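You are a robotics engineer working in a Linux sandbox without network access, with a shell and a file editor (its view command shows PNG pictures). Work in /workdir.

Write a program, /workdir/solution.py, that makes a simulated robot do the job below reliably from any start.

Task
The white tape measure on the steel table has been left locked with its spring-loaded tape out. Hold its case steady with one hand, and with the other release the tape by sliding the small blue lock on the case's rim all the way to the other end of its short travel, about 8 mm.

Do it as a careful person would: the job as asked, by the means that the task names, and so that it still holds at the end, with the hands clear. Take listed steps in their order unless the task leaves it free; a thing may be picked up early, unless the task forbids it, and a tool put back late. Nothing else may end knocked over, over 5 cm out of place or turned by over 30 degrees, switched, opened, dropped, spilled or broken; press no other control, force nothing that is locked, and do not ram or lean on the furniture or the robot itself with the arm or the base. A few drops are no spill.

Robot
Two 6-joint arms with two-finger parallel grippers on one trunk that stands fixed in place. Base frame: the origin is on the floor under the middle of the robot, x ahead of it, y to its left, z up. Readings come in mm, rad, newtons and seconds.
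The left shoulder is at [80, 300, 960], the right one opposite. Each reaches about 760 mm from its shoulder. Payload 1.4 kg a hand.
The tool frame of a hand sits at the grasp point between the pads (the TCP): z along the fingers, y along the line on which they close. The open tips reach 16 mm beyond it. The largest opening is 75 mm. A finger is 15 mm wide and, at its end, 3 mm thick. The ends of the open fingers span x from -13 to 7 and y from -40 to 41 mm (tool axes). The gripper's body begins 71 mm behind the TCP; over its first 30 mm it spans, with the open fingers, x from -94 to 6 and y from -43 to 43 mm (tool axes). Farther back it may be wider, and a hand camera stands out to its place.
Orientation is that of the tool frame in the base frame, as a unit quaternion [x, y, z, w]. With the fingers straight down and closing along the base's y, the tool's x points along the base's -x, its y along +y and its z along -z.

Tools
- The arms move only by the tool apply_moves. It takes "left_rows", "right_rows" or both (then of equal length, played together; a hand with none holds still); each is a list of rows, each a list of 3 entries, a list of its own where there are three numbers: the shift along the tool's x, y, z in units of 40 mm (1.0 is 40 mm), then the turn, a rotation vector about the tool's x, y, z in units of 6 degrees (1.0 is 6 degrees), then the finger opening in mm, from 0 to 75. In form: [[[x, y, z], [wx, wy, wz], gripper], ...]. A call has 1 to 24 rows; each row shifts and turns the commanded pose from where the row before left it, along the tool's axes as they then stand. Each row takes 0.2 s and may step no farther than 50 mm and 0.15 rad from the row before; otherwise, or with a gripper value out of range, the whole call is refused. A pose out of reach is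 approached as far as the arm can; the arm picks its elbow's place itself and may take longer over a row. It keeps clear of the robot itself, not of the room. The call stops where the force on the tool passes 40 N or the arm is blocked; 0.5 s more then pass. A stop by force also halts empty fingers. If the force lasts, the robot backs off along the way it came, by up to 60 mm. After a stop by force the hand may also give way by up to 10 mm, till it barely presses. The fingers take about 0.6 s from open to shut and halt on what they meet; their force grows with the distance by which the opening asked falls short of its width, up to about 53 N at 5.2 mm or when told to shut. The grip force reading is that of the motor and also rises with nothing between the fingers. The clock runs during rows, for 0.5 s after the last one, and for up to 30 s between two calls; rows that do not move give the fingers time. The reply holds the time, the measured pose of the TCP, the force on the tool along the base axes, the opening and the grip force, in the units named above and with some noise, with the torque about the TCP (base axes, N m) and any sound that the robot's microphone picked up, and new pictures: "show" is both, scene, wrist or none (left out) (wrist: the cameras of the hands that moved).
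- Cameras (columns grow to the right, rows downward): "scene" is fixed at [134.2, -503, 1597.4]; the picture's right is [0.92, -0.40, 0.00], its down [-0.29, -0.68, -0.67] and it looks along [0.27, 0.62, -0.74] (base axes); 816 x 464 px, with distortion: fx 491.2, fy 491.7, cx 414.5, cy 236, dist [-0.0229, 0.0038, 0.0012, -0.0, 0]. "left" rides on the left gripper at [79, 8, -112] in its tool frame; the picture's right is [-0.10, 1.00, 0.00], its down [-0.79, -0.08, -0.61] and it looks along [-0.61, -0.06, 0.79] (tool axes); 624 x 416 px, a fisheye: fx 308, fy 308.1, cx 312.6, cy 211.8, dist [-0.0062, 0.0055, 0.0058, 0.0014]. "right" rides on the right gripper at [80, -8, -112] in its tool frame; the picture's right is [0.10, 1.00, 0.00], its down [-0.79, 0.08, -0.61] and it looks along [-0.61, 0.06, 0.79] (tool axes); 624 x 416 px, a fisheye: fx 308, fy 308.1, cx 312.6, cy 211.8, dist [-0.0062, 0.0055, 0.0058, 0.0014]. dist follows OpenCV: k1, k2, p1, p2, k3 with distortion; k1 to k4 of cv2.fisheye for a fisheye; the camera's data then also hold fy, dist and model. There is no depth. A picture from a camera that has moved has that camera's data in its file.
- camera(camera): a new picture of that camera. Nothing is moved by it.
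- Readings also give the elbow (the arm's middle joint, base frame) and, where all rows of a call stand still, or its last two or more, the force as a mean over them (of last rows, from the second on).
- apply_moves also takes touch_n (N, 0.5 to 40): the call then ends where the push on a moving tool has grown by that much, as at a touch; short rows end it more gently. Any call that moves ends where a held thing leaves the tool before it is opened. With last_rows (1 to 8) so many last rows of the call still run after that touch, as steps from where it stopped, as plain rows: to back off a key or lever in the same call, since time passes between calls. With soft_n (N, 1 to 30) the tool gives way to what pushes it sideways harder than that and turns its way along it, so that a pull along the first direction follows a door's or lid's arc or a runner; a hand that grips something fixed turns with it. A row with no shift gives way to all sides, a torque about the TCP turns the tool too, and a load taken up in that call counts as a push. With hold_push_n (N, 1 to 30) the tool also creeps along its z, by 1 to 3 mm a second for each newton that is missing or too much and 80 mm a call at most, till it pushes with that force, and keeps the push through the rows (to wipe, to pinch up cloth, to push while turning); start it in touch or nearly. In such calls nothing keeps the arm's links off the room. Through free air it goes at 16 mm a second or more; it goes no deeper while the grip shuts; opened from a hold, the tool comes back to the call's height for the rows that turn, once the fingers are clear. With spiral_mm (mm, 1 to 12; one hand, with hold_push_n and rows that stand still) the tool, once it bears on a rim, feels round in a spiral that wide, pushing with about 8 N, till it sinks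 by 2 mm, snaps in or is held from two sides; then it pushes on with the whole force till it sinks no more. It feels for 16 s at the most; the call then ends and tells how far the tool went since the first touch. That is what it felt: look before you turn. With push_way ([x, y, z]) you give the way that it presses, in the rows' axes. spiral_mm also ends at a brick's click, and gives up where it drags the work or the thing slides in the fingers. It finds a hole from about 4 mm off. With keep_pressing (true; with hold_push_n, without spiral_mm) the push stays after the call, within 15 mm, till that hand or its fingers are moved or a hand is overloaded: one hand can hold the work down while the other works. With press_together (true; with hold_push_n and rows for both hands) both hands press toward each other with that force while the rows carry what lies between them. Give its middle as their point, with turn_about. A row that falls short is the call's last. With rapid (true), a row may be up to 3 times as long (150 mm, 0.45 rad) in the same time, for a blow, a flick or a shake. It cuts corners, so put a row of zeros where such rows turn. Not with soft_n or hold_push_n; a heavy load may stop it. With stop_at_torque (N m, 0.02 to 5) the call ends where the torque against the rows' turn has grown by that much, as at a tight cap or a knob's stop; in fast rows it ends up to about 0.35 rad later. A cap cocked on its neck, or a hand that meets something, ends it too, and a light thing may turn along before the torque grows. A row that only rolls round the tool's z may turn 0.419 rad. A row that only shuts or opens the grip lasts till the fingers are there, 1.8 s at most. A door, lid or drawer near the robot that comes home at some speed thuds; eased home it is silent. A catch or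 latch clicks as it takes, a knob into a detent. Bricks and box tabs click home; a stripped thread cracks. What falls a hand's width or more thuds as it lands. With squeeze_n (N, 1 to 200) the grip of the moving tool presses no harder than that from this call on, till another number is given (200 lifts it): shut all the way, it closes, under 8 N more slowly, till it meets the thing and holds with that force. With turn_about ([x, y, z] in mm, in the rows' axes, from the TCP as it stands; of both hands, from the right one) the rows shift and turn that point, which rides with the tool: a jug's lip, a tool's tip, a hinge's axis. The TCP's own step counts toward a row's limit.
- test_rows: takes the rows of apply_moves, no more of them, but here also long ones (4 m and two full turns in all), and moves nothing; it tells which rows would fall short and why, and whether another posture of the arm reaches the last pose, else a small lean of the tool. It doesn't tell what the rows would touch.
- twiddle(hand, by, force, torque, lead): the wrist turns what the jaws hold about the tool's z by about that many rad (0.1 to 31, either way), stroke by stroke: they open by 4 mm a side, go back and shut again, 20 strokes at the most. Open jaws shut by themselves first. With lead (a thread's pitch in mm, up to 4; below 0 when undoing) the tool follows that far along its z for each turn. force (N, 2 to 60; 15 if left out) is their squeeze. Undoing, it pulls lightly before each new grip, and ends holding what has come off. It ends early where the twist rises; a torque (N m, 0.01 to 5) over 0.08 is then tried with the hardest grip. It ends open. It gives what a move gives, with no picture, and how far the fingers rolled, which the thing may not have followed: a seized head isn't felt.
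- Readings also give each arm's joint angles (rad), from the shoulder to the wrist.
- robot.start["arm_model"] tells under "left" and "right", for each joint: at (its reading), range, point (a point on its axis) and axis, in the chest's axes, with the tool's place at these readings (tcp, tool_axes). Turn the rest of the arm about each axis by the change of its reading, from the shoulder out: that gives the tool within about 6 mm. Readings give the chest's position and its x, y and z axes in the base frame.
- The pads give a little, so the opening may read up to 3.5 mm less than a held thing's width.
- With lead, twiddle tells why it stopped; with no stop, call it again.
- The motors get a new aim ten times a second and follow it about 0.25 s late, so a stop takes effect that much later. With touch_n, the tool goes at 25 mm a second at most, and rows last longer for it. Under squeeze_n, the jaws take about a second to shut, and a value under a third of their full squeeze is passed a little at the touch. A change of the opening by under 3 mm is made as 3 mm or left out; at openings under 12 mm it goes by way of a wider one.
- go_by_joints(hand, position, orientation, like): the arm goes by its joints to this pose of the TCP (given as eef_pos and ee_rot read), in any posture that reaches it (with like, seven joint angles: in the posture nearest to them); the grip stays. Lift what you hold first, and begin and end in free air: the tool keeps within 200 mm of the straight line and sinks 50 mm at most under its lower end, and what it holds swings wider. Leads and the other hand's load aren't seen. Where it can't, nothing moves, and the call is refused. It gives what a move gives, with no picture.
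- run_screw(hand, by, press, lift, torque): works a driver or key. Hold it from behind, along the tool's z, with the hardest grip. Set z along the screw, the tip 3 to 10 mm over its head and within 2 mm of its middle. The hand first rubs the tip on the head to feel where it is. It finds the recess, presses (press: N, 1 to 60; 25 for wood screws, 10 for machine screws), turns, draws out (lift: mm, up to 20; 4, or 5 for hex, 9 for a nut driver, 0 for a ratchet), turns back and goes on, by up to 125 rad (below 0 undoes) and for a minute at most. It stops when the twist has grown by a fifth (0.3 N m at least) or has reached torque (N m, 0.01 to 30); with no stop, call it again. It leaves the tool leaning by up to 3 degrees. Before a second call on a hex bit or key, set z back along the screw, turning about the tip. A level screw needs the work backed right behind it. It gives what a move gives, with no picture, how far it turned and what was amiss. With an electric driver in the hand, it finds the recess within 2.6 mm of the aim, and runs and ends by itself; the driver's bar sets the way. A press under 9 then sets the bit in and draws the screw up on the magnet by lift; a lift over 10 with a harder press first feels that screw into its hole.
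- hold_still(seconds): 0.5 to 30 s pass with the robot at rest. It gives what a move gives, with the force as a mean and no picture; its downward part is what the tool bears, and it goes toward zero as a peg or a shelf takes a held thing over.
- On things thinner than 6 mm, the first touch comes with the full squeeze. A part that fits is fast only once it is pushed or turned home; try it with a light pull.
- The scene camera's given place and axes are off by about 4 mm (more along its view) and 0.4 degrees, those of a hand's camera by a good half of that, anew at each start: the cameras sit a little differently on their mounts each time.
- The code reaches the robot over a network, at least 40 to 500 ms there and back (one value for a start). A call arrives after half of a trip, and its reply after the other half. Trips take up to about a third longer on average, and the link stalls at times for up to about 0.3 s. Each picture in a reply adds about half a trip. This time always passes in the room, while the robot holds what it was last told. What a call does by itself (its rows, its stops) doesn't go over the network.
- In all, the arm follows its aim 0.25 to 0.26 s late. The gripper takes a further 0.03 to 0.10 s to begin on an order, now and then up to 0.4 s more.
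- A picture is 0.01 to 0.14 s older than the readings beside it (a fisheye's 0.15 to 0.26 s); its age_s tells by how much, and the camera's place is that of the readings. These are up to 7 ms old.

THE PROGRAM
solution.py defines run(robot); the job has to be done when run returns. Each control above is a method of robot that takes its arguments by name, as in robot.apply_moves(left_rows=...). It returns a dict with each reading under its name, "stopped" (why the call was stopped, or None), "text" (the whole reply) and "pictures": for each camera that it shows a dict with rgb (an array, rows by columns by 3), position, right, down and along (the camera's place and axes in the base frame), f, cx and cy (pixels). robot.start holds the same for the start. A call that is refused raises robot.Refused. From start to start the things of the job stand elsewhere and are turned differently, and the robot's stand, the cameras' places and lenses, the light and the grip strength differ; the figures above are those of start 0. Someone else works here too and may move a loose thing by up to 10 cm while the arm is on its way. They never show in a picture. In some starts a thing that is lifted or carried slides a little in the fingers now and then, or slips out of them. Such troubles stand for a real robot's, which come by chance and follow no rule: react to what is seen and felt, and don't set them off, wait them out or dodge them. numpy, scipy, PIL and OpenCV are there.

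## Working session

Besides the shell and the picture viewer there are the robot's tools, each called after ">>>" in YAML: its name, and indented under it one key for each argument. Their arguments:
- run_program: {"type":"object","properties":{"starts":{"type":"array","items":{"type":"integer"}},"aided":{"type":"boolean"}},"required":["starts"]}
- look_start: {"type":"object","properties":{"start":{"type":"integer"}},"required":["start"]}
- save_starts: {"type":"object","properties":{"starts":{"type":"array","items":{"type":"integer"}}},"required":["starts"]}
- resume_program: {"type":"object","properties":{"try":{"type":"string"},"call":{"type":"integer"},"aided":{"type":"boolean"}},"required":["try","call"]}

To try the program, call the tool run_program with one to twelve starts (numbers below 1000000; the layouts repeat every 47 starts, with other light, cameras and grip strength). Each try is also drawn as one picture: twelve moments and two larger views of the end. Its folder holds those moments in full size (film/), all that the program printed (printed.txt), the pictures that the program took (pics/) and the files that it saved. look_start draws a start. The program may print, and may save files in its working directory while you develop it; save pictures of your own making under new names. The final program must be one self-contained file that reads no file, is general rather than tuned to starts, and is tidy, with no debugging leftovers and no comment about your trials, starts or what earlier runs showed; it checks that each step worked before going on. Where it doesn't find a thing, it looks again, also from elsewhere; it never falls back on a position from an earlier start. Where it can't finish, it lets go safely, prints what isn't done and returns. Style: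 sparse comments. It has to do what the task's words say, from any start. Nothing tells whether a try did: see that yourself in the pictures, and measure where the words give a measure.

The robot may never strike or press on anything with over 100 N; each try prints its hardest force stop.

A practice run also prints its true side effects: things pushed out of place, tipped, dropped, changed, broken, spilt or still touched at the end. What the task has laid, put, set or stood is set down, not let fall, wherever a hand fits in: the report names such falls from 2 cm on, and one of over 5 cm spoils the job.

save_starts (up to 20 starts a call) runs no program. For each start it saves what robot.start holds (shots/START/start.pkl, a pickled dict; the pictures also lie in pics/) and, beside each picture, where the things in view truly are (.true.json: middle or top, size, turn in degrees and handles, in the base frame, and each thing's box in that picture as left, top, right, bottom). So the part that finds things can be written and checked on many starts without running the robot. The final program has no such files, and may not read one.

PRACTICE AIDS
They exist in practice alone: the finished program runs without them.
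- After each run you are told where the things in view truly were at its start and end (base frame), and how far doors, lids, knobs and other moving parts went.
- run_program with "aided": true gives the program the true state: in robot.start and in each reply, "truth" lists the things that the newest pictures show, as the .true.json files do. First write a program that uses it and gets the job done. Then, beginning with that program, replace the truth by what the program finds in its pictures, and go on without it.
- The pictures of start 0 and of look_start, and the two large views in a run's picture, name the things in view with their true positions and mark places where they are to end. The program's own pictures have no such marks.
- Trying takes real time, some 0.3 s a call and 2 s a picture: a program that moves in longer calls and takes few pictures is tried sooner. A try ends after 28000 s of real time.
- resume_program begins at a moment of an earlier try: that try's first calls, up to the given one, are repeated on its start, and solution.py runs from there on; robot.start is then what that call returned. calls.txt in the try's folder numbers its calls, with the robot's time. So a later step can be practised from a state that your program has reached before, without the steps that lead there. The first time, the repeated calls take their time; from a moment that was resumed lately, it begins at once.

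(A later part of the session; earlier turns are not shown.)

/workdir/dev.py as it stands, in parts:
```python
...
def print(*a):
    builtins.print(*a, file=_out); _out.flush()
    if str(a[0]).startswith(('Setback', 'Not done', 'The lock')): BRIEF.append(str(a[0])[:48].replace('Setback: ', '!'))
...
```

View /workdir/runs/049_start364/film.png

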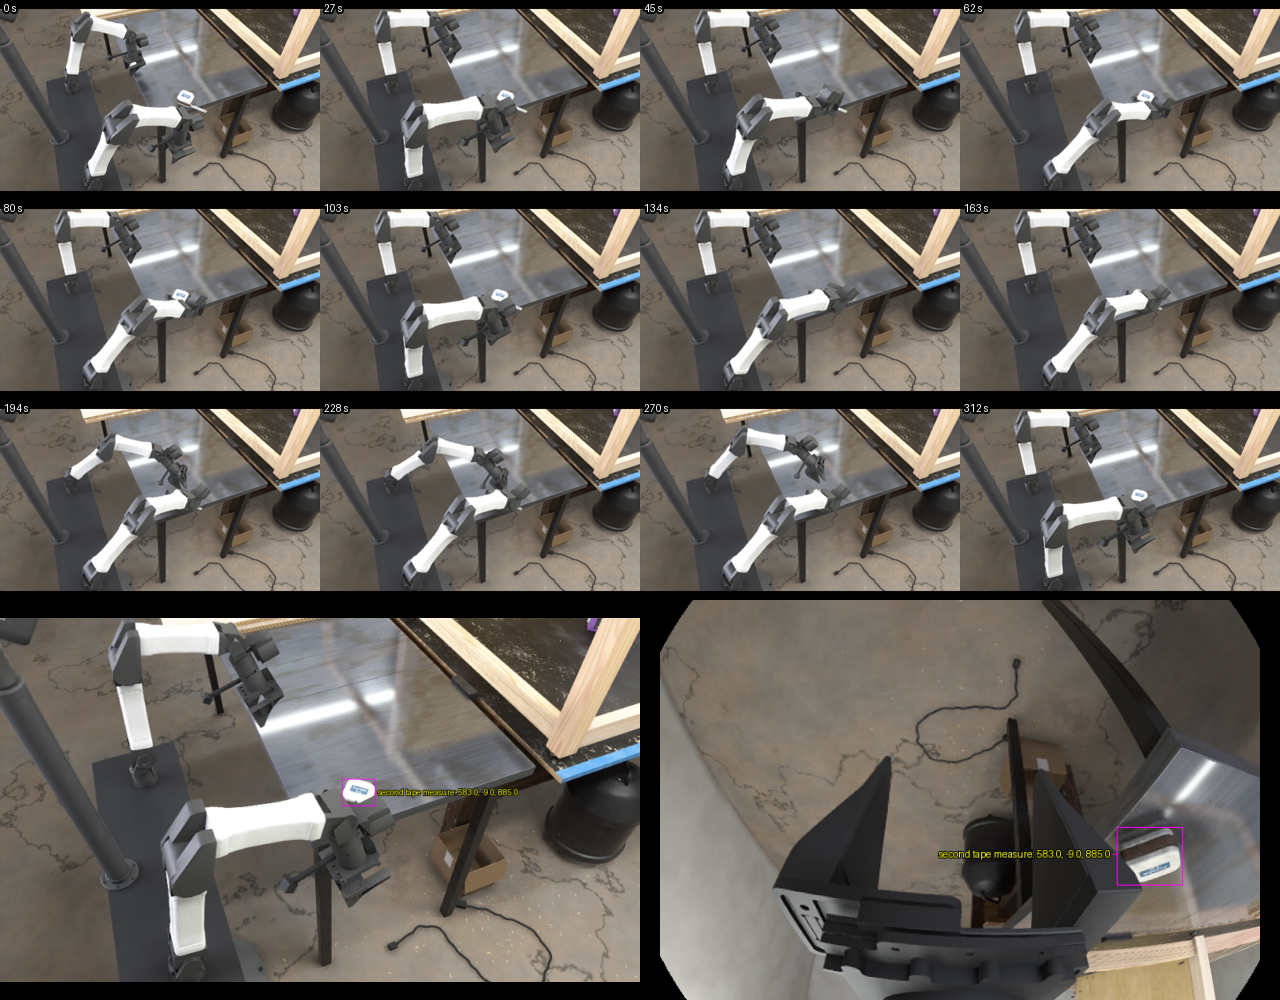

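```bash
cd /workdir && ls runs/049_start364/film runs/049_start364/pics | tail -60; tail -12 runs/049_start364/calls.txt | cut -c1-200
```

```text
111_right.json
111_right.png
115_right.json
115_right.png
118_right.json
118_right.png
124_right.json
124_right.png
127_right.json
127_right.png
130_right.json
130_right.png
134_left.json
134_left.png
137_left.json
137_left.png
140_left.json
140_left.png
144_left.json
144_left.png
147_left.json
147_left.png
151_left.json
151_left.png
154_left.json
154_left.png
157_left.json
157_left.png
163_left.json
163_left.png
168_left.json
168_left.png
173_left.json
173_left.png
179_left.json
179_left.png
184_left.json
184_left.png
189_left.json
189_left.png
195_left.json
195_left.png
200_left.json
200_left.png
205_left.json
205_left.png
211_left.json
211_left.png
216_left.json
216_left.png
221_left.json
221_left.png
226_left.json
226_left.png
251_left.json
251_left.png
257_right.json
257_right.png
263_left.json
263_left.png
224 289.8 s test_rows
225 293.0 s apply_moves
226 293.3 s camera
227 294.1 s test_rows
228 299.5 s apply_moves
229 299.8 s test_rows
230 301.9 s apply_moves
231 302.2 s camera
232 303.7 s test_rows
233 309.1 s apply_moves
234 309.4 s test_rows
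235 311.4 s apply_moves
```

```bash
cd /workdir && ls runs/049_start364/film; python3 - <<'E'
from PIL import Image
import glob
fs=sorted(glob.glob('runs/049_start364/film/*.png'))
print(fs)
ims=[Image.open(f).convert('RGB') for f in (fs[0],fs[-1])]
print([i.size for i in ims])
out=Image.new('RGB',(1280,900))
for k,i in enumerate(ims):
    w,h=i.size
    c=i.crop((int(w*.46),int(h*.36),int(w*.72),int(h*.66))).resize((640,420),Image.LANCZOS)
    out.paste(c,(640*k,0))
for k,n in enumerate(('257_right','263_left')):
    out.paste(Image.open(f'runs/049_start364/pics/{n}.png').convert('RGB'),(640*k,440))
out.save('check364.png')
E
```

```text
00_0s.png
01_27s.png
02_45s.png
03_62s.png
04_80s.png
05_103s.png
06_134s.png
07_163s.png
08_194s.png
09_228s.png
10_270s.png
11_312s.png
['runs/049_start364/film/00_0s.png', 'runs/049_start364/film/01_27s.png', 'runs/049_start364/film/02_45s.png', 'runs/049_start364/film/03_62s.png', 'runs/049_start364/film/04_80s.png', 'runs/049_start364/film/05_103s.png', 'runs/049_start364/film/06_134s.png', 'runs/049_start364/film/07_163s.png', 'runs/049_start364/film/08_194s.png', 'runs/049_start364/film/09_228s.png', 'runs/049_start364/film/10_270s.png', 'runs/049_start364/film/11_312s.png']
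[(640, 400), (640, 400)]
```

View /workdir/check364.png

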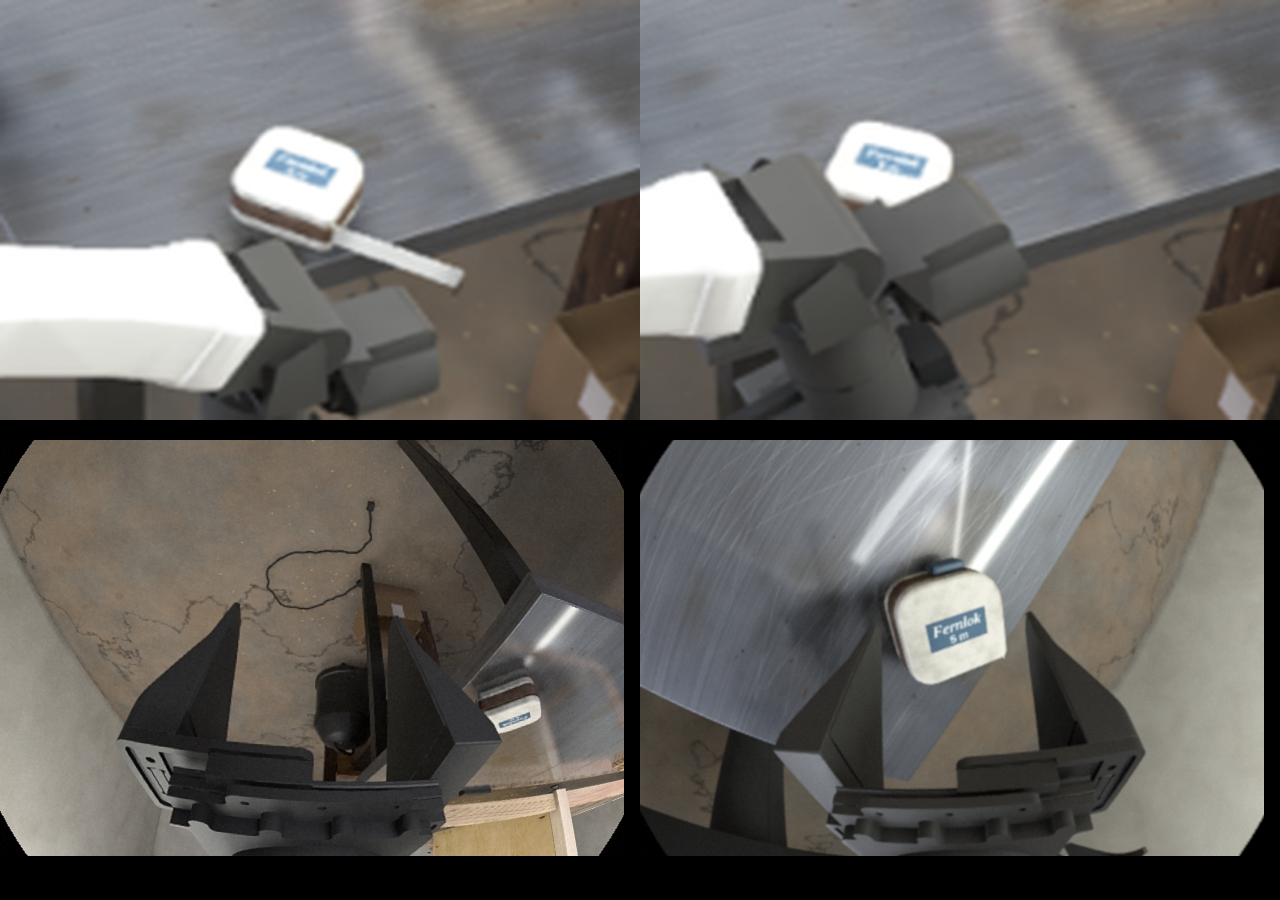

